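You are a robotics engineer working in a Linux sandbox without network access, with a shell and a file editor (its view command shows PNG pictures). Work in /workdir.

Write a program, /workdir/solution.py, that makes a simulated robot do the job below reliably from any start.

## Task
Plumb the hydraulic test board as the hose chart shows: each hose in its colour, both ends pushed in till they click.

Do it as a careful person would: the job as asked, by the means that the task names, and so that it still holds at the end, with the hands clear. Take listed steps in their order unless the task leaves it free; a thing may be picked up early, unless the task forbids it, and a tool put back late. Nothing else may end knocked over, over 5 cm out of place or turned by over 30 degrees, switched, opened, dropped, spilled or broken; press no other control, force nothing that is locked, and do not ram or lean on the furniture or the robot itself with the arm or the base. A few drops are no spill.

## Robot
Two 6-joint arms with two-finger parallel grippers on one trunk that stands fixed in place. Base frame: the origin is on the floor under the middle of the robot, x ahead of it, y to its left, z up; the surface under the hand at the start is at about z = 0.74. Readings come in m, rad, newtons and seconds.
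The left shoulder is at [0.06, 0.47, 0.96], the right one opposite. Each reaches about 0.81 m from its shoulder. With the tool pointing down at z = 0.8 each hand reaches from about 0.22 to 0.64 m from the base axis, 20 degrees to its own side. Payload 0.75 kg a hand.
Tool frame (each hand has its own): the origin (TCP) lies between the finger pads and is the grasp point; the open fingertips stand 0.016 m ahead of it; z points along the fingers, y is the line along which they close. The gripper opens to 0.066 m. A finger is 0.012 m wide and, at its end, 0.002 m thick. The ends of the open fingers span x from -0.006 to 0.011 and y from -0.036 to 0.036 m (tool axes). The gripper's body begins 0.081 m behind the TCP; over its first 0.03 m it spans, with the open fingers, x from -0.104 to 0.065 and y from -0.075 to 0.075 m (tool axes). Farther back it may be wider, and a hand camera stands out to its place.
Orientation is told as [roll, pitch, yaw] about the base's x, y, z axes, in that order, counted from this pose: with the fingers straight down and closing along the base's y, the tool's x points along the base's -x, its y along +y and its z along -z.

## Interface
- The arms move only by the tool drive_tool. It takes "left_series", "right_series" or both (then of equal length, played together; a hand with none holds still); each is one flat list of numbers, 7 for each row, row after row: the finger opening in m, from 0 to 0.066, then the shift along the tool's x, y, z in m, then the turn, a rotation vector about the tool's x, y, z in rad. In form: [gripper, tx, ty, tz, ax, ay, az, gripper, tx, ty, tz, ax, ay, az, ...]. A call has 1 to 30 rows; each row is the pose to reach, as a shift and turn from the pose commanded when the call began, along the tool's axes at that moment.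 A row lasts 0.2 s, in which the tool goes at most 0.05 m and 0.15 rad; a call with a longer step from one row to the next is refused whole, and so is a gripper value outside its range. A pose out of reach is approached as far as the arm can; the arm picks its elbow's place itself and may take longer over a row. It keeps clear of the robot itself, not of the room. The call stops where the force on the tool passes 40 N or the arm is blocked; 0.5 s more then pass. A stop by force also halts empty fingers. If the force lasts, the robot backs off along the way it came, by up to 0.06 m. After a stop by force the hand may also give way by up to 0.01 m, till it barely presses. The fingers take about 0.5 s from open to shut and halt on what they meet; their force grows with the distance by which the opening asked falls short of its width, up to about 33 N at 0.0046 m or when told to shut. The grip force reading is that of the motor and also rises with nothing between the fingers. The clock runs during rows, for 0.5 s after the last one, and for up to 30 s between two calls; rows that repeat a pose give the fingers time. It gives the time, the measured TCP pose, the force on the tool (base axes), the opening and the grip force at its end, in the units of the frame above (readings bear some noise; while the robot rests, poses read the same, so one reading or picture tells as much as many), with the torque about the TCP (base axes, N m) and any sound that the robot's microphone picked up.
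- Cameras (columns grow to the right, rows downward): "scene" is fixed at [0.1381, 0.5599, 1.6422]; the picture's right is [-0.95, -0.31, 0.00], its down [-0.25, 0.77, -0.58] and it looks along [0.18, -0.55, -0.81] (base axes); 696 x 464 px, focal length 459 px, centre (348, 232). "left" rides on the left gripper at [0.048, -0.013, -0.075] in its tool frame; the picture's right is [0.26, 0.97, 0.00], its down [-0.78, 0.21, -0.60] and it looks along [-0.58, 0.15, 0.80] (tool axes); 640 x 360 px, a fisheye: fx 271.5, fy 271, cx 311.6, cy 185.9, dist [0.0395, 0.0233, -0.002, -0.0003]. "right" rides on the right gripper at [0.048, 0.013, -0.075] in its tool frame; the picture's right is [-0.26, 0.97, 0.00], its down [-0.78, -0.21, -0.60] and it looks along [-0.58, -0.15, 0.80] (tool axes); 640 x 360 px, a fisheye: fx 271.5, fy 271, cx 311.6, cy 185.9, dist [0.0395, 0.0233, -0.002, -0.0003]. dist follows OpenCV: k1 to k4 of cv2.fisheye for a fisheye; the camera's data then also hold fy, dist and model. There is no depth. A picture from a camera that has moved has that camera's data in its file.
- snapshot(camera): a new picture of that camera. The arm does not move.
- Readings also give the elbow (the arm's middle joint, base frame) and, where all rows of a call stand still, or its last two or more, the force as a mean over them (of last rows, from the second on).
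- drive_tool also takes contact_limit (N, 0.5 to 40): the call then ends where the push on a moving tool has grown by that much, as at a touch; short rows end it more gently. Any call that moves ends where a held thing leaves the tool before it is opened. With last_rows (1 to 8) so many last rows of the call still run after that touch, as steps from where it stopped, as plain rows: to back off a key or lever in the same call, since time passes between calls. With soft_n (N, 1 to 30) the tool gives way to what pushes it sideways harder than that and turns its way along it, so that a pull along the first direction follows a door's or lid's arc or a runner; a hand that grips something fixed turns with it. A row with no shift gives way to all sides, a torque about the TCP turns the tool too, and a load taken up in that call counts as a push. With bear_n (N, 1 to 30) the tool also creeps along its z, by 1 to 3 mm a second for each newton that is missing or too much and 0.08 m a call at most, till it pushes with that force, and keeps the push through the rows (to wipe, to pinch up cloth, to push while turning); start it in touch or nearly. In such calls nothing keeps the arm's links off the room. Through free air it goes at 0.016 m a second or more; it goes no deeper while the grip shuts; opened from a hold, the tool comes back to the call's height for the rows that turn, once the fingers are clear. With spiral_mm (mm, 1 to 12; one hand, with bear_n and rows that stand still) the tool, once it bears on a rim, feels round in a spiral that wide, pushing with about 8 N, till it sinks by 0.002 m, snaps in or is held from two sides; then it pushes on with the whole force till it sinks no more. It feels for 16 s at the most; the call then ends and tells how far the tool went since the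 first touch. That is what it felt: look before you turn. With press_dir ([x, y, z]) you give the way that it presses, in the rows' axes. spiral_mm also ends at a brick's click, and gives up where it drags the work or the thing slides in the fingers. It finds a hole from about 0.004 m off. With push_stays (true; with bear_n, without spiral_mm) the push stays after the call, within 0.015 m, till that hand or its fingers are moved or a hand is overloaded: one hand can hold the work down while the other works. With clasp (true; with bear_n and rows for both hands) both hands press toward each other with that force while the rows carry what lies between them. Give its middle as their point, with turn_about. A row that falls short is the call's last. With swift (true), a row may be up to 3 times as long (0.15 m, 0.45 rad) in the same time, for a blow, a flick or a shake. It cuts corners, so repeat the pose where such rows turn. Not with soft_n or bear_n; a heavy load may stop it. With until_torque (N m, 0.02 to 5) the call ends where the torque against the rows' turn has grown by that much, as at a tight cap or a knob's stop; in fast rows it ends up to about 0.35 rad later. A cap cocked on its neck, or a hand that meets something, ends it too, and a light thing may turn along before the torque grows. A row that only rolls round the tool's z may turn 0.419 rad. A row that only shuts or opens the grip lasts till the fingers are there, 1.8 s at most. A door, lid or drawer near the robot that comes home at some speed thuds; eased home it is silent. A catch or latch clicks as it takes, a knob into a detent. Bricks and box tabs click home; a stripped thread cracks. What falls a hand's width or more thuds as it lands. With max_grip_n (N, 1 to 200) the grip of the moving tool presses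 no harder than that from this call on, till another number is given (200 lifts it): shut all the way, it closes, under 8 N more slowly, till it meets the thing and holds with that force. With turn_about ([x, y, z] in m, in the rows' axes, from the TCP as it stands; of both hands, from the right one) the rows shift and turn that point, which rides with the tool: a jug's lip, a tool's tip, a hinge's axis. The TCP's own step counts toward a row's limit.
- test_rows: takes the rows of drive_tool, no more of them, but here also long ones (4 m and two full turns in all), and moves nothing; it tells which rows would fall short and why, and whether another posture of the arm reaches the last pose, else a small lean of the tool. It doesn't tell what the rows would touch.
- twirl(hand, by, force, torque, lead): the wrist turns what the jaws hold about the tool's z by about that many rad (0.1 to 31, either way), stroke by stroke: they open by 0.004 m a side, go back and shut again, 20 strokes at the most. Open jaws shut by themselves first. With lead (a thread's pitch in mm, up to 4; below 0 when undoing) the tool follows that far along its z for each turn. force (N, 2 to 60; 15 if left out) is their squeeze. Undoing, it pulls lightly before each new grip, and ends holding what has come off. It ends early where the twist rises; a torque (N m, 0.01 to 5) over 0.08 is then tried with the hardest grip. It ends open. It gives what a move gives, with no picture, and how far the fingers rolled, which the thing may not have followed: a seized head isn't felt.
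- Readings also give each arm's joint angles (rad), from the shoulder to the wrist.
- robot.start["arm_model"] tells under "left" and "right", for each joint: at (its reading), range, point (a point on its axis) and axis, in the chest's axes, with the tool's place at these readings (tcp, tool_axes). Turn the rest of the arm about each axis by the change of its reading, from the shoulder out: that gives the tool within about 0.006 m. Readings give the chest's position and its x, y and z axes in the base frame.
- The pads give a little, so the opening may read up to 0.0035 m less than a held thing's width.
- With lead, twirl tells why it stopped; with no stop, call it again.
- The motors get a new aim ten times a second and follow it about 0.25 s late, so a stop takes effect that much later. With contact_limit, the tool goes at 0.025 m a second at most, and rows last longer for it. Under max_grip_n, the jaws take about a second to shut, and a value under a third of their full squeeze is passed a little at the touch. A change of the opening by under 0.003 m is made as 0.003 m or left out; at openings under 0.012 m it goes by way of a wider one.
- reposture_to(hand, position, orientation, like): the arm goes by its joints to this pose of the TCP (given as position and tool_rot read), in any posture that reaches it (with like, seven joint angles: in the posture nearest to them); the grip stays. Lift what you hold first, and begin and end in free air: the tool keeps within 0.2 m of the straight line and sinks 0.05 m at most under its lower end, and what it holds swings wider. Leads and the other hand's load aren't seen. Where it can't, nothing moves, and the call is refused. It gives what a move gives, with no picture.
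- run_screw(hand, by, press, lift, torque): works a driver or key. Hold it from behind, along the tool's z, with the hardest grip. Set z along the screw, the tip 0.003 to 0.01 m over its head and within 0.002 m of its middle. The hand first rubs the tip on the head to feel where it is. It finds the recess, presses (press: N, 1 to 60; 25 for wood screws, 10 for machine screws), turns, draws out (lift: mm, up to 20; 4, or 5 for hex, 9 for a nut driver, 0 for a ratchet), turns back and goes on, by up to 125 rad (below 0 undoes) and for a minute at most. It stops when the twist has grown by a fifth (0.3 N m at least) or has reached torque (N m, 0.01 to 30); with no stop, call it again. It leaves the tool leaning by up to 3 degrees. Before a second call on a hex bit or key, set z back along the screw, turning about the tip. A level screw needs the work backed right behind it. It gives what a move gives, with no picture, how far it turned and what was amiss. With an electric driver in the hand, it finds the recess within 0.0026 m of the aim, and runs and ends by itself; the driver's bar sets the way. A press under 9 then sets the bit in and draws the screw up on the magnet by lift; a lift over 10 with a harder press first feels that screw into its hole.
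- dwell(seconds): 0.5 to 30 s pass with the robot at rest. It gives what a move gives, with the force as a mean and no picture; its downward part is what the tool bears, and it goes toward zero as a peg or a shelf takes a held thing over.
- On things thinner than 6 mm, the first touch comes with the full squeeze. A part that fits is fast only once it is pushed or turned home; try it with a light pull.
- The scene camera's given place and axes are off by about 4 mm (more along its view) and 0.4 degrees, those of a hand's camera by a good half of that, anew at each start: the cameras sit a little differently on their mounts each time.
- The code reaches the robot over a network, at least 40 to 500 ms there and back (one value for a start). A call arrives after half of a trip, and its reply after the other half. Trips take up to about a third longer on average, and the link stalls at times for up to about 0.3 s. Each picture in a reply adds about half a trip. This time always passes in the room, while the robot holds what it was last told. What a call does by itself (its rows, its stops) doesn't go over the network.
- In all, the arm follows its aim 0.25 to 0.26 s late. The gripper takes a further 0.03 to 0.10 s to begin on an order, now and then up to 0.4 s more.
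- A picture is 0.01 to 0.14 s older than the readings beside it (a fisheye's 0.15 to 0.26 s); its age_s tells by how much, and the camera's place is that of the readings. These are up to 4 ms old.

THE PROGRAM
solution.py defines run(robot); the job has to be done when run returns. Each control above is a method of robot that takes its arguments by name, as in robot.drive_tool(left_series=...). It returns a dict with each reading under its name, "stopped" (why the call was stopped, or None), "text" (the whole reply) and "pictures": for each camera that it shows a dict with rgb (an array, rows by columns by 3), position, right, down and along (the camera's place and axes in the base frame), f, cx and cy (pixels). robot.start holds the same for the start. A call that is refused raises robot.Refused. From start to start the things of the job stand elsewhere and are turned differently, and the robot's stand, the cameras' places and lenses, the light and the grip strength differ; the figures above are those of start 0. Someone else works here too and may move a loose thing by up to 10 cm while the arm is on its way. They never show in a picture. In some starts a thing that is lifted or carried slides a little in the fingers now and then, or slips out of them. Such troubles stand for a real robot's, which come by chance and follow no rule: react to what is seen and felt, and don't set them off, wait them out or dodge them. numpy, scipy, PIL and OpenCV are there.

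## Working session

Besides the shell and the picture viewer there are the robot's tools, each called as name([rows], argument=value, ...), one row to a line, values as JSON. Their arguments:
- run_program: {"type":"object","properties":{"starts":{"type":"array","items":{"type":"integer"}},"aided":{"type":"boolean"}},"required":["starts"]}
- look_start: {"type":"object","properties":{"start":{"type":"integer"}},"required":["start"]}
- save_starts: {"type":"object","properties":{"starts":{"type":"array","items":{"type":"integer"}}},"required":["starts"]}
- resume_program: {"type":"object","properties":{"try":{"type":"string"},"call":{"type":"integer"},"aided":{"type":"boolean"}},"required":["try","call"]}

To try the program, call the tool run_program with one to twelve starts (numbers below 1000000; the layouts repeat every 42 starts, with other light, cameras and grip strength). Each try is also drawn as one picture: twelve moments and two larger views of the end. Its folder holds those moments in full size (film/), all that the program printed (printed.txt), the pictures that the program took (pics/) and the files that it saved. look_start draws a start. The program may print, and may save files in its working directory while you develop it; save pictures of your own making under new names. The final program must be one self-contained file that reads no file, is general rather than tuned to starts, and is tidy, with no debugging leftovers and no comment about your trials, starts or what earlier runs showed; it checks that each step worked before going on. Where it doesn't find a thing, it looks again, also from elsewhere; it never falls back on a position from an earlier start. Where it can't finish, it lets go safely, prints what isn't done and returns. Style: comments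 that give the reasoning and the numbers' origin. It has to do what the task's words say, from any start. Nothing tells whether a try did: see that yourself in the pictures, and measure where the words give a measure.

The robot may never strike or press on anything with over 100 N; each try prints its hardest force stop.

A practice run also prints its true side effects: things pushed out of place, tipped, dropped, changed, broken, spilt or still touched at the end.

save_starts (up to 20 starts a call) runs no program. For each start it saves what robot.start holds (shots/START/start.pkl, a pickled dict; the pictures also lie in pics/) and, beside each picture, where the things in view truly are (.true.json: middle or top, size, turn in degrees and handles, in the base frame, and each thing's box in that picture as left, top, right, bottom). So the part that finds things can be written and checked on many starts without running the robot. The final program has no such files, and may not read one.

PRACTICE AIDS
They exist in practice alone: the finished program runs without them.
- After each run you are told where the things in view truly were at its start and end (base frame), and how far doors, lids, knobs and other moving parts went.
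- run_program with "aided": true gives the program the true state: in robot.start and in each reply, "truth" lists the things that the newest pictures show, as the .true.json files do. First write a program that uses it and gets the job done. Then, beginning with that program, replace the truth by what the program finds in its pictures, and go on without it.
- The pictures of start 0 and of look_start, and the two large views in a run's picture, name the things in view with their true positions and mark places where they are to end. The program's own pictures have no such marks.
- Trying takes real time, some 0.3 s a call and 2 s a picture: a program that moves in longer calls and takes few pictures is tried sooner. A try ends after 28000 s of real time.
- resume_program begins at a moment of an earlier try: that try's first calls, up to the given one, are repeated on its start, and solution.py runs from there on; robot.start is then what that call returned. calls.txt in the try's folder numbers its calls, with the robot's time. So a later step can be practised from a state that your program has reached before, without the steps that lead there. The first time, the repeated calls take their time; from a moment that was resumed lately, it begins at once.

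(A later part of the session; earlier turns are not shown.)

```bash
cd /workdir; cat src/50_arm.py src/60_room.py
```

```text
# ------------------------------------------------------------------ arms
# The readings come from the motors.  The true joint angles differ from them by a constant, and
# the camera and the shoulder sit a little off their places; all is fitted from pictures of the ports.
# Outside this class, all poses and joint angles are true ones.

# A joint comes to rest short of its aim by its friction, and the loaded ones sag (rad).
FRICTION = np.array([1.3, 14.3, 8.2, 4.5, 4.7, 4.3]) / 1000
SAG = np.array([0, 18, 5.5, 0, 0, 0]) / 1000
STIFFNESS = np.array([130, 260, 260, 110, 130, 50])         # N m / rad
OPEN = 0.066
SETTLE = 3      # rows of rest before a picture, which is up to 0.26 s older than its readings


def numbers(values):
    return [float(v) for v in np.ravel(values)]


class Arm:
    def __init__(self, robot, side):
        self.robot, self.side = robot, side
        self.outward = 1 if side == "left" else -1
        self.signs = np.array([-1, 1, 1, -1, 1, -1]) if side == "left" else np.ones(6)
        self.nominal = np.array([0.06, 0.47 * self.outward, 0.96])      # the shoulder, as the robot has it
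        # Out of the other arm's way, over its own side of the table.
        self.home = inverse(self.nominal, np.array([0.33, 0.42 * self.outward, 0.98]), TOOL_DOWN)[0]
        self.gains = np.ones(3)             # the camera's white balance
        self.errors = np.zeros(15)          # joint offsets, the camera's shift and turn, the shoulder's shift
        self.sag, self.friction, self.way = SAG.copy(), FRICTION.copy(), np.zeros(6)
        self.sounds = []                    # what the microphone has picked up
        self.note(robot.start)
        self.command, self.opening = self.read - self.sag, min(self.width, OPEN)
        camera = View(robot.start["pictures"][side])
        _, _, tcp, axes = chain(self.nominal, self.read)
        self.mount = (camera.position - tcp) @ axes, axes.T @ camera.axes

    def note(self, reply):
        axes = Rotation.from_euler("xyz", reply[f"{self.side}_tool_rot"]).as_matrix() @ TOOL_DOWN
        rough = np.delete(reply[f"{self.side}_joint angles"], 2) * self.signs
        self.read = self.angles(reply[f"{self.side}_position"], axes, rough)
        self.width = reply[f"{self.side}_gripper_width"]
        self.force = np.array(reply[f"{self.side}_ft_force"])  # dev
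        self.listen(reply)

    def listen(self, reply):
        self.sounds += [word for word in ("snap", "pop") if word in str(reply.get("heard"))]
        if reply.get("heard"): log('HEARD', reply["heard"])  # dev

    def call(self, control, **arguments):
        """The robot's reply to a move, or None if it refused."""
        try:
            reply = getattr(self.robot, control)(**arguments)
        except self.robot.Refused:
            log('REFUSED', control, self.robot.log[-1][2])  # dev
            return None
        self.note(reply)
        if reply["stopped"]:
            self.command = self.read.copy()     # after a stop the robot aims at where it is
            log('STOPPED', said(reply)[:200])  # dev
        if "out of reach" in reply["text"]: log('SHORT', said(reply)[:200])  # dev
        if "leant" in reply["text"]: log('LEANT', said(reply)[:200])  # dev
        return reply

    def angles(self, position, axes, rough):
        """Read joint angles (noise 2 mrad), sharpened by the read pose (0.1 mm, 0.5 mrad)."""
        q, weight = rough, np.repeat([1e4, 2e3], 3)
        for _ in range(3):
            _, _, tcp, now = chain(self.nominal, q)
            miss = np.r_[weight * np.r_[position - tcp, turn_vector(axes @ now.T)], 200 * (rough - q)]
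            q = q + np.linalg.lstsq(np.r_[weight[:, None] * jacobian(self.nominal, q), 200 * np.eye(6)],
                                    miss, rcond=None)[0]
        return q

    @property
    def shoulder(self):
        return self.nominal + self.errors[12:]

    @property
    def q(self):
        return self.read + self.errors[:6]

    @property
    def pose(self):
        return chain(self.shoulder, self.q)[2:]

    def posture(self, position, axes):
        return nearest_posture(self.shoulder, position, axes, self.q)

    def raised(self, q, height):
        """A posture with the TCP lifted to this height, and drawn in as far as that takes."""
        _, _, tcp, axes = chain(self.shoulder, q)
        for pull in (0, 0.03, 0.06, 0.1, 0.15):
            lifted = tcp + max(height - tcp[2], 0) * UP + pull * unit((self.shoulder - tcp) * [1, 1, 0])
            posture = nearest_posture(self.shoulder, lifted, axes, q)
            if np.all(spare_range(posture) > 0.05) and np.abs(posture - q).max() < 1.2:
                return posture
        return q

    # -------------------------------------------------------------- seeing

    def camera(self, read, errors):
        _, _, tcp, axes = chain(self.nominal + errors[12:], read + errors[:6])
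        return tcp + axes @ (self.mount[0] + errors[6:9]), axes @ turn(errors[9:12]) @ self.mount[1]

    def view_of(self, picture):
        view = View(picture)
        # The arm creeps a little after a move; the camera's place is fresher than the reading.
        axes = view.axes @ self.mount[1].T
        self.read = self.angles(view.position - axes @ self.mount[0], axes, self.read)
        view.arm, view.angles, view.opening, view.gains = self, self.read, self.width, self.gains
        return self.replace(view)

    def replace(self, view):
        """Put a view where the present calibration says it was taken."""
        view.position, view.axes = self.camera(view.angles, self.errors)
        view.tool = chain(self.shoulder, view.angles + self.errors[:6])[2:]
        view.hide_fingers(view.opening, *view.tool)
        return view

    def look(self):
        reply = self.robot.snapshot(camera=self.side)
        self.listen(reply)
        return self.view_of(reply["pictures"][self.side])

    # -------------------------------------------------------------- moving

    def line(self, start, goal, count):
        """Postures that carry the TCP straight from `start` to `goal` while the wrist's joints
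        turn evenly, which also leads smoothly past the stretched wrist."""
        share = np.linspace(0, 1, count + 1)[1:, None]
        path = start + share * (goal - start)
        a, b = chain(self.shoulder, np.array([start, goal]))[2]
        for _ in range(4):
            tcp = chain(self.shoulder, path)[2]
            jac = np.stack([(chain(self.shoulder, path + 1e-5 * e)[2] - tcp) / 1e-5 for e in np.eye(6)[:3]], -1)
            step = np.linalg.solve(np.swapaxes(jac, 1, 2) @ jac + 1e-4 * np.eye(3),
                                   np.swapaxes(jac, 1, 2) @ (a + share * (b - a) - tcp)[..., None])
            path[:, :3] += np.clip(step[..., 0], -0.4, 0.4)
        return path

    def route(self, postures, pace):
        """One posture a row through the given ones; `pace` is the TCP's step in metres."""
        path = [self.q[None]]
        for goal in postures:
            start = path[-1][-1]
            fine = np.r_[start[None], self.line(start, goal, 12)]
            _, _, tcp, axes = chain(self.shoulder, fine)
            turned = Rotation.from_matrix(np.swapaxes(axes[:-1], 1, 2) @ axes[1:]).magnitude()
            # A row may turn the tool by 0.15 rad; the rest is room for the friction lead.
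            rows = max(norm(np.diff(tcp, axis=0)).max() / pace, turned.max() / 0.11,
                       np.abs(np.diff(fine, axis=0)).max() / 0.17)
            path.append(self.line(start, goal, max(1, int(np.ceil(12 * rows)))))
        return np.concatenate(path[1:])

    def aims(self, path):
        """What to command so that the joints, lagging by friction and sag, follow `path`."""
        aims, way, turned_at = [], self.way.copy(), self.q
        for q in path:
            moved = np.abs(q - turned_at) > 0.0012
            way = np.where(moved, np.sign(q - turned_at), way)
            turned_at = np.where(moved, q, turned_at)
            aims.append(q - self.errors[:6] - self.sag + self.friction * way)
        self.way = way
        return np.array(aims)

    def drive(self, aims):
        """Drive through commanded joint angles, 30 rows a call, until something stops the arm."""
        _, _, tcp, axes = chain(self.nominal, np.r_[self.command[None], aims])
        steps = np.maximum(norm(np.diff(tcp, axis=0)) / 0.047,
                           Rotation.from_matrix(np.swapaxes(axes[:-1], 1, 2) @ axes[1:]).magnitude() / 0.14)
        aims = np.concatenate([np.linspace(a, b, int(n) + 2)[1:]
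                               for a, b, n in zip([self.command, *aims], aims, steps)])
        for part in np.array_split(aims, -(-len(aims) // 30)):
            _, _, tcp, axes = chain(self.nominal, np.r_[self.command[None], part])
            rows = np.c_[np.full(len(part), self.opening), (tcp[1:] - tcp[0]) @ axes[0],
                         turn_vector(axes[0].T @ axes[1:])]
            reply = self.call("drive_tool", **{f"{self.side}_series": numbers(rows)})
            if reply is None or reply["stopped"] or "out of reach" in reply["text"]:
                # A row that falls short ends the call, and leaves the robot's aim unknown.  That
                # has to be set anew, as all rows count from it.
                if not (reply and reply["stopped"]):
                    self.command = self.read - self.sag
                    self.swing(self.command)
                return False
            self.command = part[-1]
        return True

    def swing(self, aim):
        """Go by the joints to these commanded angles."""
        _, _, tcp, axes = chain(self.nominal, aim)
        reply = self.call(
            "reposture_to", hand=self.side, position=numbers(tcp), like=numbers(np.insert(aim * self.signs, 2, 0)),
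            orientation=numbers(Rotation.from_matrix(axes @ TOOL_DOWN).as_euler("xyz")))
        if reply is None or reply["stopped"]:
            return False
        self.command = aim
        return True

    def send(self, aims):
        """Go through commanded joint angles.  Rows of poses can't tell the robot which way to take
        past the stretched wrist, so that bit of the way, 0.1 rad to either side, goes by the joints."""
        if not np.isfinite(aims).all():
            return False
        pitch = aims[:, 4] * np.sign(self.command[4])
        if pitch.min() > -0.1:
            return self.drive(aims)
        beyond = int(np.argmax(pitch <= -0.1))
        before = int(np.argmax(pitch < 0.1))
        if before and not self.drive(aims[:before]):
            return False
        return (self.swing(aims[beyond]) or self.drive(aims[before:beyond + 1])) and self.send(aims[beyond:])

    def move(self, *postures, pace=0.035, opening=None, rest=1, learn=True):
        """Go through postures and stand still for `rest` rows.  Tells whether the arm got there."""
        if not np.isfinite(postures).all():
            return False
        if opening is not None:
            self.opening = float(np.clip(opening, 0, OPEN))
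        start, path = self.q, self.route(postures, pace)
        aims = self.aims(path)
        done = self.send(np.r_[aims, np.tile(aims[-1], (rest, 1))])
        miss = self.q - path[-1]
        if done and learn and np.abs(miss).max() < 0.025:
            clear = np.abs(path[-1] - path[max(0, len(path) - 6)] if len(path) > 5 else path[-1] - start) > 0.01
            self.sag += 0.3 * miss * clear
            self.friction = np.clip(self.friction - 0.15 * miss * clear * self.way, 0.3 * FRICTION, 2 * FRICTION)
        if np.abs(miss).max() > 0.05: log('MISS', miss.round(2))  # dev
        return done

    def relax(self):
        """Aim at where the arm is, so that it neither presses nor pulls beyond its friction."""
        self.way = np.zeros(6)
        return self.send(self.aims([self.q] * 2))

    def grip(self, opening):
        self.opening = float(np.clip(opening, 0, OPEN))
        # Fingers that scrub on the table can trip the force stop; that also takes the load off.
        if not self.relax():
            self.relax()


# ------------------------------------------------------------------ keeping clear
# Everything fixed is a block that stands on the floor: x from, x to, y from, y to, top, in the
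# board frame.  The hand is a cloud of points on its skin.

def around(x, y, half, top):
    return x - half, x + half, y - half, y + half, top


BOARD_BLOCKS = [
    (-1, 1, -1, 1, TABLE_Z), (-0.045, 0.255, -0.175, 0.175, PLATE_Z),
    (-0.026, 0.016, -0.155, 0.155, PORT_Z),                                         # manifold
    *[(0.016, 0.036, y - 0.013, y + 0.013, 0.774) for y in (0.038, -0.038, -0.114)],   # valves
    (0.09, 0.13, 0.106, 0.154, PORT_Z), (0.045, 0.09, 0.117, 0.143, 0.778),         # pump, motor
    (0.156, 0.239, 0.083, 0.163, PORT_Z), around(0.222, 0.142, 0.01, 0.79),         # tank, cap
    *[(0.072, 0.168, y - 0.013, y + 0.013, PORT_Z) for y in (0.035, -0.045, -0.125)],  # cylinders
    *[(0.168, 0.225, y - 0.006, y + 0.006, 0.771) for y in (0.035, -0.045, -0.125)]]   # their rods
# The chart leans back, so it is a flight of steps; then the wall and the neighbours' things.
ROOM_BLOCKS = [
    *[(x, 1, -0.215, 0.215, top) for x, top in ((0.278, 0.8), (0.3, 0.87), (0.324, 0.94), (0.348, 1.05))],
    (0.435, 1, -1, 1, 3), (0.295, 1, -1, -0.405, 1.05), (-0.05, 1, -1, -0.55, 0.95), (-0.05, 1, 0.56, 1, 0.9)]
STAND = [(-1, 0.19, -1, 1, 0.835)]          # the slab that the arms stand on, in the base frame
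SEAT_DEPTH = NIPPLE_END                     # a plug is home when its collar meets the port
PLUG_TOP = PORT_Z + PLUG_LENGTH - SEAT_DEPTH


def block_distance(points, blocks):
    """Distance from each point to the nearest block; negative inside one."""
    x, y, z = (points[..., k, None].astype(np.float32) for k in range(3))
    x0, x1, y0, y1, top = np.array(blocks, np.float32).T
    dx, dy, dz = np.maximum(x0 - x, x - x1), np.maximum(y0 - y, y - y1), z - top
    outside = np.sqrt(np.maximum(dx, 0) ** 2 + np.maximum(dy, 0) ** 2 + np.maximum(dz, 0) ** 2)
    return (outside + np.minimum(np.maximum(np.maximum(dx, dy), dz), 0)).min(-1)


def hand_points(opening):
    """Tool-frame points of the fingers, and of the body with its rail and its two cameras."""
    z = np.array([0.016, 0.008, 0, -0.008, -0.016, -0.024, -0.034, -0.05, -0.075])
    near, far, thick = (np.interp(-z, [-0.016, 0.02, 0.05, 0.08], v) for v in (
        [-0.006, -0.012, -0.027, -0.027], [0.01, 0.018, 0.025, 0.025], [0.002, 0.018, 0.026, 0.04]))
    spare = 0.004 * ramp(z, 0.008, -0.016)      # for the arm's misses; only the tips may touch things
    near, far, thick = near - spare, far + spare, thick + spare
    fingers = [np.c_[x, side * (opening / 2 + y), z] for side in (-1, 1) for x, y in (
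        (near, 0 * z), (far, 0 * z), (near, thick), (far, thick), ((near + far) / 2, thick))]
    body = [(x, y, z) for profile, half, count in (
        ([(-0.022, -0.081), (0.022, -0.081), (-0.022, -0.102), (0.022, -0.102)], 0.075, 9),
        ([(-0.099, -0.095), (-0.062, -0.112), (-0.11, -0.117), (-0.073, -0.135)], 0.021, 3),
        ([(0.057, -0.072), (0.065, -0.085), (0.043, -0.076)], 0.023, 5),
        ([(x, z) for x in (-0.04, 0.035) for z in (-0.135, -0.152, -0.17, -0.2, -0.23)], 0.035, 3))
        for x, z in profile for y in np.linspace(-half, half, count)]
    return np.concatenate(fingers), np.array(body)


def placed(points, origin, axes):
    return origin[..., None, :] + points @ np.swapaxes(axes, -1, -2)


def stand_gap(arm, q, lower=0.0):
    """The robot keeps off its own stand by where it reads the hand to be, so that has to fit too."""
    _, _, tcp, axes = chain(arm.nominal, q - arm.errors[:6])
    return block_distance(placed(hand_points(0)[1], tcp + lower * DOWN, axes), STAND).min(-1)


class Room:
    def __init__(self, board):
        self.board = board
        self.seated = {}                    # port: colour of the plug in it
        self.trailing = None                # port and loose end of a hose that is half done

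    def ground(self, points):
        """Height of what lies under each point."""
        p, b = self.board.from_base(points)[..., None, :], np.array(BOARD_BLOCKS)
        over = (p[..., 0] > b[:, 0]) & (p[..., 0] < b[:, 1]) & (p[..., 1] > b[:, 2]) & (p[..., 1] < b[:, 3])
        return np.where(over, b[:, 4], TABLE_Z).max(-1)

    def distance(self, points, spare=0.0):
        """Distance to all that is hard, with `spare` more round the plugs that are home."""
        plugs = [around(*PORTS[name], COLLAR_R + spare, PLUG_TOP + 2 * spare) for name in self.seated]
        return np.minimum(block_distance(self.board.from_base(points), BOARD_BLOCKS + ROOM_BLOCKS + plugs),
                          block_distance(points, STAND))

    def hose_distance(self, points, half_done=True):
        """Distance to the arches of the hoses on the board, which rise to about 0.91."""
        spans = [(PORTS[a], PORTS[b], (0.87, 0.9, 0.91, 0.915, 0.91, 0.9, 0.87))
                 for _, a, b in CHART if a in self.seated and b in self.seated]
        if self.trailing and half_done:
            port, end = self.trailing
            spans.append((PORTS[port], self.board.from_base(end)[:2], (0.86, 0.875, 0.87, 0.85, 0.82, 0.78, 0)))
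        arches = [around(*xy, 0.01, top) for a, b, tops in spans for xy, top in zip(np.linspace(a, b, 7), tops)]
        return block_distance(self.board.from_base(points), arches + [(9, 9, 9, 9, 0)])

    def gaps(self, arm, q, opening, load=None):
        """For postures q: the room left at the fingers, at the rest of the arm, and to the hoses."""
        elbow, wrist, tcp, axes = chain(arm.shoulder, q)
        fingers, body = hand_points(opening)
        if load is not None:
            fingers = np.r_[fingers, [load.tip, load.at(NIPPLE_END)]]
        fingers, body = placed(fingers, tcp, axes), placed(body, tcp, axes)
        forearm = wrist[..., None, :] + np.linspace(0, 1, 6)[:, None] * (elbow - wrist)[..., None, :]
        return (self.distance(fingers).min(-1),
                np.min([self.distance(body, 0.004).min(-1), self.distance(forearm).min(-1) - 0.04,
                        stand_gap(arm, q)], 0),
                np.minimum(self.hose_distance(fingers).min(-1), self.hose_distance(body).min(-1)))

    def rate(self, arm, positions, axes, opening=OPEN, finger_room=0.012):
        """Postures (n, 2, 6) for tool poses and how awkward each is; infinite if it won't do."""
        q = inverse(arm.shoulder, positions, axes)
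        spare = spare_range(q)
        usable = np.nan_to_num(spare, nan=-1).min(-1) > 0.08
        fingers, body, hoses = self.gaps(arm, q[usable], opening)
        cost = np.full(usable.shape, np.inf)
        cost[usable] = np.where(
            (fingers > finger_room) & (body > 0.004),
            ramp(spare[usable], 0.45, 0).sum(-1) + ramp(body, 0.02, 0) + 2 * ramp(hoses, 0.01, -0.03), np.inf)
        return q, cost

    def best(self, arm, positions, axes, cost=0.0, like=None, **room):
        """Index and posture of the easiest of these tool poses, or (None, None)."""
        q, total = self.rate(arm, *np.broadcast_arrays(positions, axes[..., 0])[:1], axes, **room)
        total += np.reshape(cost, (-1, 1)) + 0.15 * np.nan_to_num(
            np.abs(q - (arm.q if like is None else like)).sum(-1) + np.abs(q[..., 3]))
        i, j = np.unravel_index(total.argmin(), total.shape)
        return (i, q[i, j]) if np.isfinite(total[i, j]) else (None, None)

    def way(self, arm, goal, opening, load, heights):
        """The postures of the shortest way to `goal` that keeps clear.  If need be the hand first
        rises, to somewhere between `heights`; with a lower one above zero it has to."""
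        def trouble(stops):
            path = np.concatenate([arm.line(a, b, 10) for a, b in zip([arm.q, *stops], stops)])
            fingers, body, hoses = self.gaps(arm, path, opening, load)
            steps = norm(np.diff(chain(arm.shoulder, np.r_[arm.q[None], path])[2], axis=0))
            steps += 0.1 * np.abs(np.diff(np.r_[arm.q[None], path], axis=0)).max(1)
            gap = np.minimum(fingers, body)
            return steps @ (1 + 20 * ramp(gap, 0.025, 0) ** 2 + 500 * ramp(gap, 0.002, -0.01)
                            + 30 * ramp(hoses, 0.02, -0.01))

        low = max(heights[0], min(arm.pose[0][2], chain(arm.shoulder, goal)[2][2]))
        levels = [h for h in (0.82, 0.86, 0.9, 0.95, 1.01, 1.06) if low < h < heights[1]]
        ways = [[arm.raised(arm.q, h), arm.raised(goal, h), goal] for h in levels]
        if not (heights[0] and ways):
            ways.append([goal])
        if heights[1] > 1:
            ways += [[arm.raised(arm.q, h), arm.home, arm.raised(goal, h), goal] for h in levels[-2:] or [0]]
        stops = min(ways, key=trouble)
        if trouble(stops) > 4: log('TROUBLE', trouble(stops), len(stops))  # dev
        return [b for a, b in zip([arm.q, *stops], stops) if np.abs(a - b).max() > 1e-3] or [goal]

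    def draw_out(self, arm, goal, opening, load):
        """At a pick beside the board, the hand's rail reaches up to 3 cm under the next arch.  It
        is drawn out sideways before it rises, or it would hook that hose and pull at its plugs."""
        _, _, tcp, axes = chain(arm.shoulder, np.array([arm.q, goal]))
        here, there = self.hose_distance(placed(hand_points(0)[1], tcp, axes), half_done=False).min(-1)
        out = arm.posture(tcp[0] + 0.05 * heading(self.board.place[2] + arm.outward * np.pi / 2), axes[0])
        if here < min(0.015, there - 0.004) and np.all(spare_range(out) > 0.05):
            log('  draw out', here, there, np.min(self.gaps(arm, arm.line(arm.q, out, 5), opening, load)[:2]))  # dev
            if np.min(self.gaps(arm, arm.line(arm.q, out, 5), opening, load)[:2]) > 0.004:
                arm.move(out, pace=0.012, rest=0)

    def travel(self, arm, goal, load=None, heights=(0, 1.1), **how):
        """Go to a posture.  If the hand meets something, it rises and tries once more, slowly."""
        if not np.isfinite(goal).all():
            return False
        opening = max(arm.width, how.get("opening", 0))
        self.draw_out(arm, goal, opening, load)
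        for _ in range(2):
            if arm.move(*self.way(arm, goal, opening, load, heights), **how):
                return True
            self.draw_out(arm, goal, opening, load)
            arm.move(arm.raised(arm.q, arm.pose[0][2] + 0.03), pace=0.01)
            how["pace"] = 0.015
        return False
```

```bash
cd /workdir; cat src/10_geometry.py src/20_board.py src/55_calibration.py; cat dev/mk.sh dev/go.py dev/cfg.txt dev/odd.sh dev/brief.sh
```

```text
import collections
import copy
import itertools

import cv2
import numpy as np
from scipy.spatial.transform import Rotation
from scipy.special import erf

UP = np.array([0.0, 0.0, 1.0])
DOWN = -UP
DEG = np.pi / 180


def unit(v):
    v = np.asarray(v, float)
    return v / (np.linalg.norm(v, axis=-1, keepdims=True) + 1e-12)


def norm(v):
    return np.linalg.norm(v, axis=-1)


def dot(a, b):
    return np.sum(a * b, axis=-1)


def turn(vector):
    """Rotation matrix of a rotation vector."""
    return cv2.Rodrigues(np.asarray(vector, float))[0]


def turn_vector(matrix):
    return Rotation.from_matrix(matrix).as_rotvec()


def about(axis, angle):
    """Rotation matrices about x (0), y (1) or z (2), for one angle or an array of them."""
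    angle = np.asarray(angle, float)
    m = np.zeros(angle.shape + (3, 3))
    i, j = (axis + 1) % 3, (axis + 2) % 3
    m[..., axis, axis] = 1
    m[..., i, i] = m[..., j, j] = np.cos(angle)
    m[..., j, i] = np.sin(angle)
    m[..., i, j] = -m[..., j, i]
    return m


def heading(angle):
    angle = np.asarray(angle, float)
    return np.stack([np.cos(angle), np.sin(angle), 0 * angle], -1)


def azimuth(v):
    return np.arctan2(v[..., 1], v[..., 0])


def leaning(direction, lean):
    """Tool axes that point `lean` off the vertical toward azimuth `direction`, camera side low."""
    return about(2, direction) @ about(1, -lean) @ TOOL_DOWN


def robust_fit(residuals, x, rounds=4, scale=1.5):
    """Gauss-Newton with Cauchy weights; residuals come in units of their own scatter."""
    x = np.array(x, float)
    for _ in range(rounds):
        r = residuals(x)
        jac = np.stack([(residuals(x + 1e-6 * e) - r) / 1e-6 for e in np.eye(len(x))], 1)
        step = np.linalg.lstsq(jac, -r, rcond=None)[0] if np.median(np.abs(r)) > 3 * scale else 0 * x
        for _ in range(4):
            w = 1 / (1 + ((r + jac @ step) / scale) ** 2)
            step = -np.linalg.solve(jac.T @ (jac * w[:, None]) + 1e-6 * np.eye(len(x)), jac.T @ (w * r))
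        x += step
    return x


# ------------------------------------------------------------------ arm kinematics
# Link sizes and joint ranges are those of robot.start["arm_model"].  The wrist's three axes
# meet in a point, so the inverse is in closed form.  Joints here: yaw, shoulder, elbow,
# forearm roll, wrist pitch, tool roll, counted in the right arm's sense for both arms.

TOOL_DOWN = np.diag([-1.0, 1.0, -1.0])
TOOL_IN_WRIST = np.array([[0.0, 0, 1], [0, 1, 0], [-1, 0, 0]])
UPPER_ARM, UPPER_ARM_KINK = np.hypot(0.06, 0.3), np.arctan2(0.06, 0.3)
FOREARM, HAND = 0.3, 0.1997
JOINT_MIN = np.array([-3.054, -1.815, 0.035, -3.054, -1.833, -3.054])
JOINT_MAX = np.array([3.054, 1.222, 3.107, 3.054, 2.199, 3.054])


def spare_range(q):
    """How far each joint is from its limits.  The elbow is straight at UPPER_ARM_KINK, and the
    arm is hard to steer near there."""
    return np.minimum(q - JOINT_MIN - [0, 0, UPPER_ARM_KINK + 0.15, 0, 0, 0], JOINT_MAX - q)


def chain(shoulder, q):
    """Elbow, wrist, TCP and tool axes for joint angles q (..., 6)."""
    q = np.asarray(q, float)
    yaw = about(2, q[..., 0])
    elbow = shoulder + UPPER_ARM * (yaw @ about(1, q[..., 1] + UPPER_ARM_KINK))[..., 2]
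    fore = yaw @ about(1, q[..., 1] + q[..., 2] - np.pi / 2)
    wrist = elbow + FOREARM * fore[..., 0]
    axes = fore @ about(0, q[..., 3]) @ about(1, q[..., 4]) @ about(0, q[..., 5]) @ TOOL_IN_WRIST
    return elbow, wrist, wrist + HAND * axes[..., 2], axes


def inverse(shoulder, position, axes):
    """Both wrist postures (..., 2, 6) for a tool pose, elbow up; NaN where it is out of reach."""
    w = position - HAND * axes[..., 2] - shoulder
    out, far = np.hypot(w[..., 0], w[..., 1]), norm(w)
    with np.errstate(invalid="ignore"):
        upper = np.arctan2(out, w[..., 2]) - np.arccos(
            (UPPER_ARM ** 2 + far ** 2 - FOREARM ** 2) / (2 * UPPER_ARM * far))
    fore = np.arctan2(out - UPPER_ARM * np.sin(upper), w[..., 2] - UPPER_ARM * np.cos(upper))
    yaw, lift = azimuth(w), upper - UPPER_ARM_KINK
    m = np.swapaxes(about(2, yaw) @ about(1, fore - np.pi / 2), -1, -2) @ axes @ TOOL_IN_WRIST.T
    pitch = np.arccos(np.clip(m[..., 0, 0], -1, 1))
    return np.stack([np.stack([yaw, lift, fore - lift, np.arctan2(s * m[..., 1, 0], -s * m[..., 2, 0]),
                               s * pitch, np.arctan2(s * m[..., 0, 1], s * m[..., 0, 2])], -1)
                     for s in (1, -1)], -2)


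def nearest_posture(shoulder, position, axes, like):
    """The posture for one pose that continues from `like` (angles may run past +-pi)."""
    both = like + (inverse(shoulder, position, axes) - like + np.pi) % (2 * np.pi) - np.pi
    return both[np.argmin(np.nan_to_num(np.abs(both - like).sum(-1), nan=99))]


def jacobian(shoulder, q):
    """TCP velocity (rows 0-2) and spin (rows 3-5) for unit speed of each joint."""
    elbow, wrist, tcp, axes = chain(shoulder, q)
    yaw = about(2, q[0])
    rolled = yaw @ about(1, q[1] + q[2] - np.pi / 2) @ about(0, q[3])
    hinges = np.array([UP, yaw[:, 1], yaw[:, 1], rolled[:, 0], rolled[:, 1], axes[:, 2]])
    return np.r_[np.cross(hinges, tcp - np.array([shoulder, shoulder, elbow, wrist, wrist, wrist])).T, hinges.T]


# ------------------------------------------------------------------ the job
# Board frame: origin under the middle of the manifold's row of ports, x away from the robot,
# y along the row, z as in the base frame.  The sizes are the board's own, measured from
# calibrated hand-camera pictures; where the board stands is found anew in each run.

TABLE_Z, PLATE_Z, PORT_Z = 0.74, 0.748, 0.78
TABLE_SIDE = 0.385                          # at this y the next tables adjoin, equally high
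PORTS = {name: (0.0, 0.038 * (3.5 - i)) for i, name in enumerate("PT123456")}
PORTS.update({"pump": (0.110, 0.130), "tank": (0.180, 0.105),
              "boom base": (0.085, 0.035), "boom rod": (0.155, 0.035),
              "stick base": (0.085, -0.045), "stick rod": (0.155, -0.045),
              "bucket base": (0.085, -0.125), "bucket rod": (0.155, -0.125)})
PORT_NAMES = list(PORTS)
PORT_POINTS = np.array([(*xy, PORT_Z) for xy in PORTS.values()])
RING_INNER, RING_OUTER = 0.0045, 0.0075     # the brass ring round each port

# The hose chart, from left to right.
CHART = [("red", "P", "pump"), ("blue", "T", "tank"),
         ("yellow", "1", "boom base"), ("yellow", "2", "boom rod"),
         ("green", "3", "stick base"), ("green", "4", "stick rod"),
         ("white", "5", "bucket base"), ("white", "6", "bucket rod")]

# A plug, by distance back from its tip: steel nipple, brass hexagon collar, coloured
# hexagon body, taper.  The hexagons' radii are to their corners.
NIPPLE_END, COLLAR_END, BODY_END, PLUG_LENGTH = 0.009, 0.014, 0.0305, 0.036
NIPPLE_R, COLLAR_R, BODY_R, HOSE_R = 0.0025, 0.007, 0.0063, 0.002
HOSE_LENGTH = 0.257                         # between the two plugs


class Board:
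    def __init__(self):
        self.place = np.array([0.34, 0.0, 0.0])     # x, y, yaw; a first guess of where to look

    def to_base(self, points, place=None):
        x, y, yaw = self.place if place is None else place
        return np.asarray(points, float) @ about(2, yaw).T + [x, y, 0]

    def from_base(self, points):
        x, y, yaw = self.place
        return (np.asarray(points, float) - [x, y, 0]) @ about(2, yaw)

    def port(self, name):
        return self.to_base((*PORTS[name], PORT_Z))


# ------------------------------------------------------------------ calibration

# What is known beforehand: the arm's and the wrist's joint offsets (rad), the camera's shift (m)
# and turn (rad), the shoulder's shift (m).
ERROR_SPREAD = np.repeat([0.025, 0.07, 0.003, 0.005, 0.003], 3)


class Calibration:
    """Fits both arms' errors and the board's place to all port rings seen so far."""

    def __init__(self, arms, board):
        self.arms, self.board, self.sightings = arms, board, []

    def count(self, arm):
        return sum(view.arm is arm for view, _, _ in self.sightings)

    def add(self, view):
        ports = self.board.to_base(PORT_POINTS)
        if self.count(view.arm) < 3:
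            indices, pixels = recognise_ports(view, ports)
        else:
            indices, pixels = measure_rings(view, ports, 0.009)
            if len(indices) >= 4:
                indices, pixels = measure_rings(resect(view, ports[indices], pixels), ports, 0.002)
        if len(indices) < 4:
            return False
        kept = copy.copy(view)
        kept.rgb = kept.free = kept.maps = None
        self.sightings.append((kept, indices, pixels))
        self.fit()
        view.arm.replace(view)
        return True

    def misses(self, x):
        ports = self.board.to_base(PORT_POINTS, x[-3:])
        errors = dict(zip(self.arms, np.split(x[:-3], 2)))
        return [view.placed(*view.arm.camera(view.angles, errors[view.arm])).project(ports[indices]) - pixels
                for view, indices, pixels in self.sightings]

    def fit(self):
        def residuals(x):
            return np.r_[np.concatenate(self.misses(x)).ravel() / 0.6, x[:-3] / np.tile(ERROR_SPREAD, 2) / 2,
                         (x[-3:] - Board().place) / 0.2]

        x = robust_fit(residuals, np.r_[self.arms[0].errors, self.arms[1].errors, self.board.place],
                       rounds=5 if len(self.sightings) < 8 else 2, scale=2.5)
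        (self.arms[0].errors, self.arms[1].errors), self.board.place = np.split(x[:-3], 2), x[-3:]


# Places over the board (x, y toward the arm's own side, z; azimuth inward, lean and roll in
# degrees) that show many rings and between them turn every wrist joint far both ways.
CALIBRATION_POSES = [(0.0, 0.13, 0.9, 100, -30, -20), (0.03, 0.07, 0.86, 110, 30, -80),
                     (0.02, 0.02, 0.86, 90, 20, 70), (-0.01, 0.01, 0.9, 90, 50, -30),
                     (0.01, -0.02, 0.88, 0, 40, -10), (0.04, 0.17, 0.86, 10, -20, 0)]
#!/bin/bash
# mk.sh : library + driver + harness -> solution.py
cd /workdir; (cat src/[1-8]*.py dev/go.py; echo "CFG = $(cat dev/cfg.txt)"; cat dev/harness.py) > solution.py; python3 -m py_compile solution.py


_final_run = run
DROPS = {}
_travel = Room.travel
def _dropping_travel(self, arm, goal, load=None, heights=(0, 1.1), **how):
    if load is not None and DROPS and arm.width > 0.001 and np.isfinite(goal).all() and DROPS['rng'].random() < DROPS['p']:
        path = arm.route(self.way(arm, goal, arm.width, load, heights), 0.025); f = DROPS['rng'].uniform(0.1, 1.0)
        arm.send(arm.aims(path[:int(len(path) * f) + 1])); arm.grip(0.03); arm.send(arm.aims([arm.q] * 4)); arm.grip(0)
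        log('DEVDROP %.2f' % f, self.board.from_base(arm.pose[0]).round(3), 'w', arm.width)
    return _travel(self, arm, goal, load, heights, **how)
Room.travel = _dropping_travel
BLIND = {}
_tethered = Job.tethered_ends
def _blind_ends(self, hand, colour, anchor, expected):
    if BLIND.get(anchor, 0) > 0:
        BLIND[anchor] -= 1; log('DEVBLIND'); return iter(())
    return _tethered(self, hand, colour, anchor, expected)
Job.tethered_ends = _blind_ends
def run(robot):
    cfg = CFG
    k = os.getcwd().split('start')[-1]; k = int(k) if k.isdigit() else -1
    LIMIT[0] = cfg.get('limit', 1e9)
    if k in cfg.get('drops', {}): DROPS.update(p=cfg['drops'][k], rng=np.random.default_rng(k + cfg.get('seed', 0)))
    BLIND.update({a: 2 for a in cfg.get('blind', {}).get(k, '')})
    if k in cfg:
        job = restore(robot, *cfg[k]); LIMIT[0] = robot.start.get('t', 0) + cfg.get('limit', 1e9)
        exec(cfg.get('do', 'job.plumb_all(); job.finish()'), {**globals(), **locals()})
    elif k in cfg.get('do', {}):
        job = Job(robot); job.calibrate(); checkpoint(job); exec(cfg['do'][k], {**globals(), **locals()})
    else:
        _final_run(robot)
    log('END')
{'limit': 2600, 'do': {126: "\ndef watch(col,n):\n    for i in range(n):\n        rep=robot.snapshot(camera='scene'); log('W',[t['centre'] for t in rep['truth'] if t['name']==col+' hose end'])\nh=job.hands[0]; job.fetch(h,'red',h.firm_grips('P'),lambda: job.free_ends(h,'red')); watch('red',1)\nh.peel(); watch('red',8)\nh.dangle(h.spot(0.03,0.3,0.75),h.carried().axis); watch('red',22)\nfor s in (2,3,5):\n    robot.dwell(seconds=s); watch('red',5)\n", 127: "\ndef watch(col,n):\n    for i in range(n):\n        rep=robot.snapshot(camera='scene'); log('W',[t['centre'] for t in rep['truth'] if t['name']==col+' hose end'])\nh=job.hands[0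]; job.fetch(h,'red',h.firm_grips('P'),lambda: job.free_ends(h,'red')); watch('red',1)\nh.peel(); watch('red',8)\nh.dangle(h.spot(0.03,0.3,0.75),h.carried().axis); watch('red',22)\nfor s in (2,3,5):\n    robot.dwell(seconds=s); watch('red',5)\n"}}#!/bin/bash
# odd.sh run : only the steps that were not plain
bash /workdir/dev/brief.sh $1 | sed -E 's/pick\[[^]]*\]/pk/g; s/ t\([^)]*\)/ t/g; s/push\([^)]*\)/p/g; s/rock\([^)]*\)/rock/g; s/<[0-9]+ pull[^>]*>/pull/g; s/ az-?[0-9]+//' | tail -n +2 | grep -vE ': (\? )?(cl\? )?pk (OUT )?(laid|t t( t)? SNAP p)$|passes \[\]|inspect (left|right):$' | cut -c1-260
#!/bin/bash
# brief.sh run : one line per step
python3 - "$1" <<'P'
import sys,re,glob
d=glob.glob('/workdir/runs/%s*'%sys.argv[1])[0]; line=''
for l in open(d+'/log.txt'):
    l=l.rstrip(); m=re.match(r'(\d+) (\d+)s\s+(.*)',l)
    if not m: print(l[:200]); continue
    c,t,r=m.groups(); w=r.split()
    if r.startswith('=='): print(line); line='%s %ss %s:'%(c,t,r[3:].replace('anchor ','@').replace('@None',''))
    elif w[0]=='tap': line+=' t(%s,%s,%s)'%tuple(w[2:5])
    elif w[0] in('push','rock'): line+=' %s(%s)'%(w[0],w[4])
    elif w[0]=='HEARD': line+=' '+' '.join(w[1:]).upper()
    elif w[0]=='STOPPED': line+=' STOP@'+c
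    elif w[0]=='picked': m=re.search(r'dip (\S+) s (\S+).*theta (\S+) back (\S+) n (\S+) y \S+ w (\S+)',r); line+=' pick[dip%s s%s th%s b%s n%s w%.1f]'%(*m.groups()[:5],float(m.group(6))*1000)
    elif w[0]=='hold:': line+=' slide'+w[2] if abs(float(w[2]))>1 else ''
    elif w[0]=='above': line+=' LOOSE' if 'LOOSE' in r and 'plug' in line else ''; line+=' MOVED' if float(re.search(r'now (\S+)',r).group(1))<0.45 else ''
    elif w[0]=='close': line+=' cl?' if float(re.search(r' s (\S+)',r).group(1))<=0.58 else ''
    elif w[0]=='loose': line+=' ?'
    elif w[0]=='lookout': line+=' L'
    elif w[0]=='port': line+=' az'+r.split(' az ')[1].split()[0]
    elif w[0]=='laid': line+=' laid'
    elif w[0]=='draw': line+=' OUT' if float(w[-1])>0.004 else ' noOUT'
    elif w[0] in('ck','rings','near','landing','dangle'): pass
    else: line+=' <%s %s>'%(c,r[:110])
print(line)
P
```

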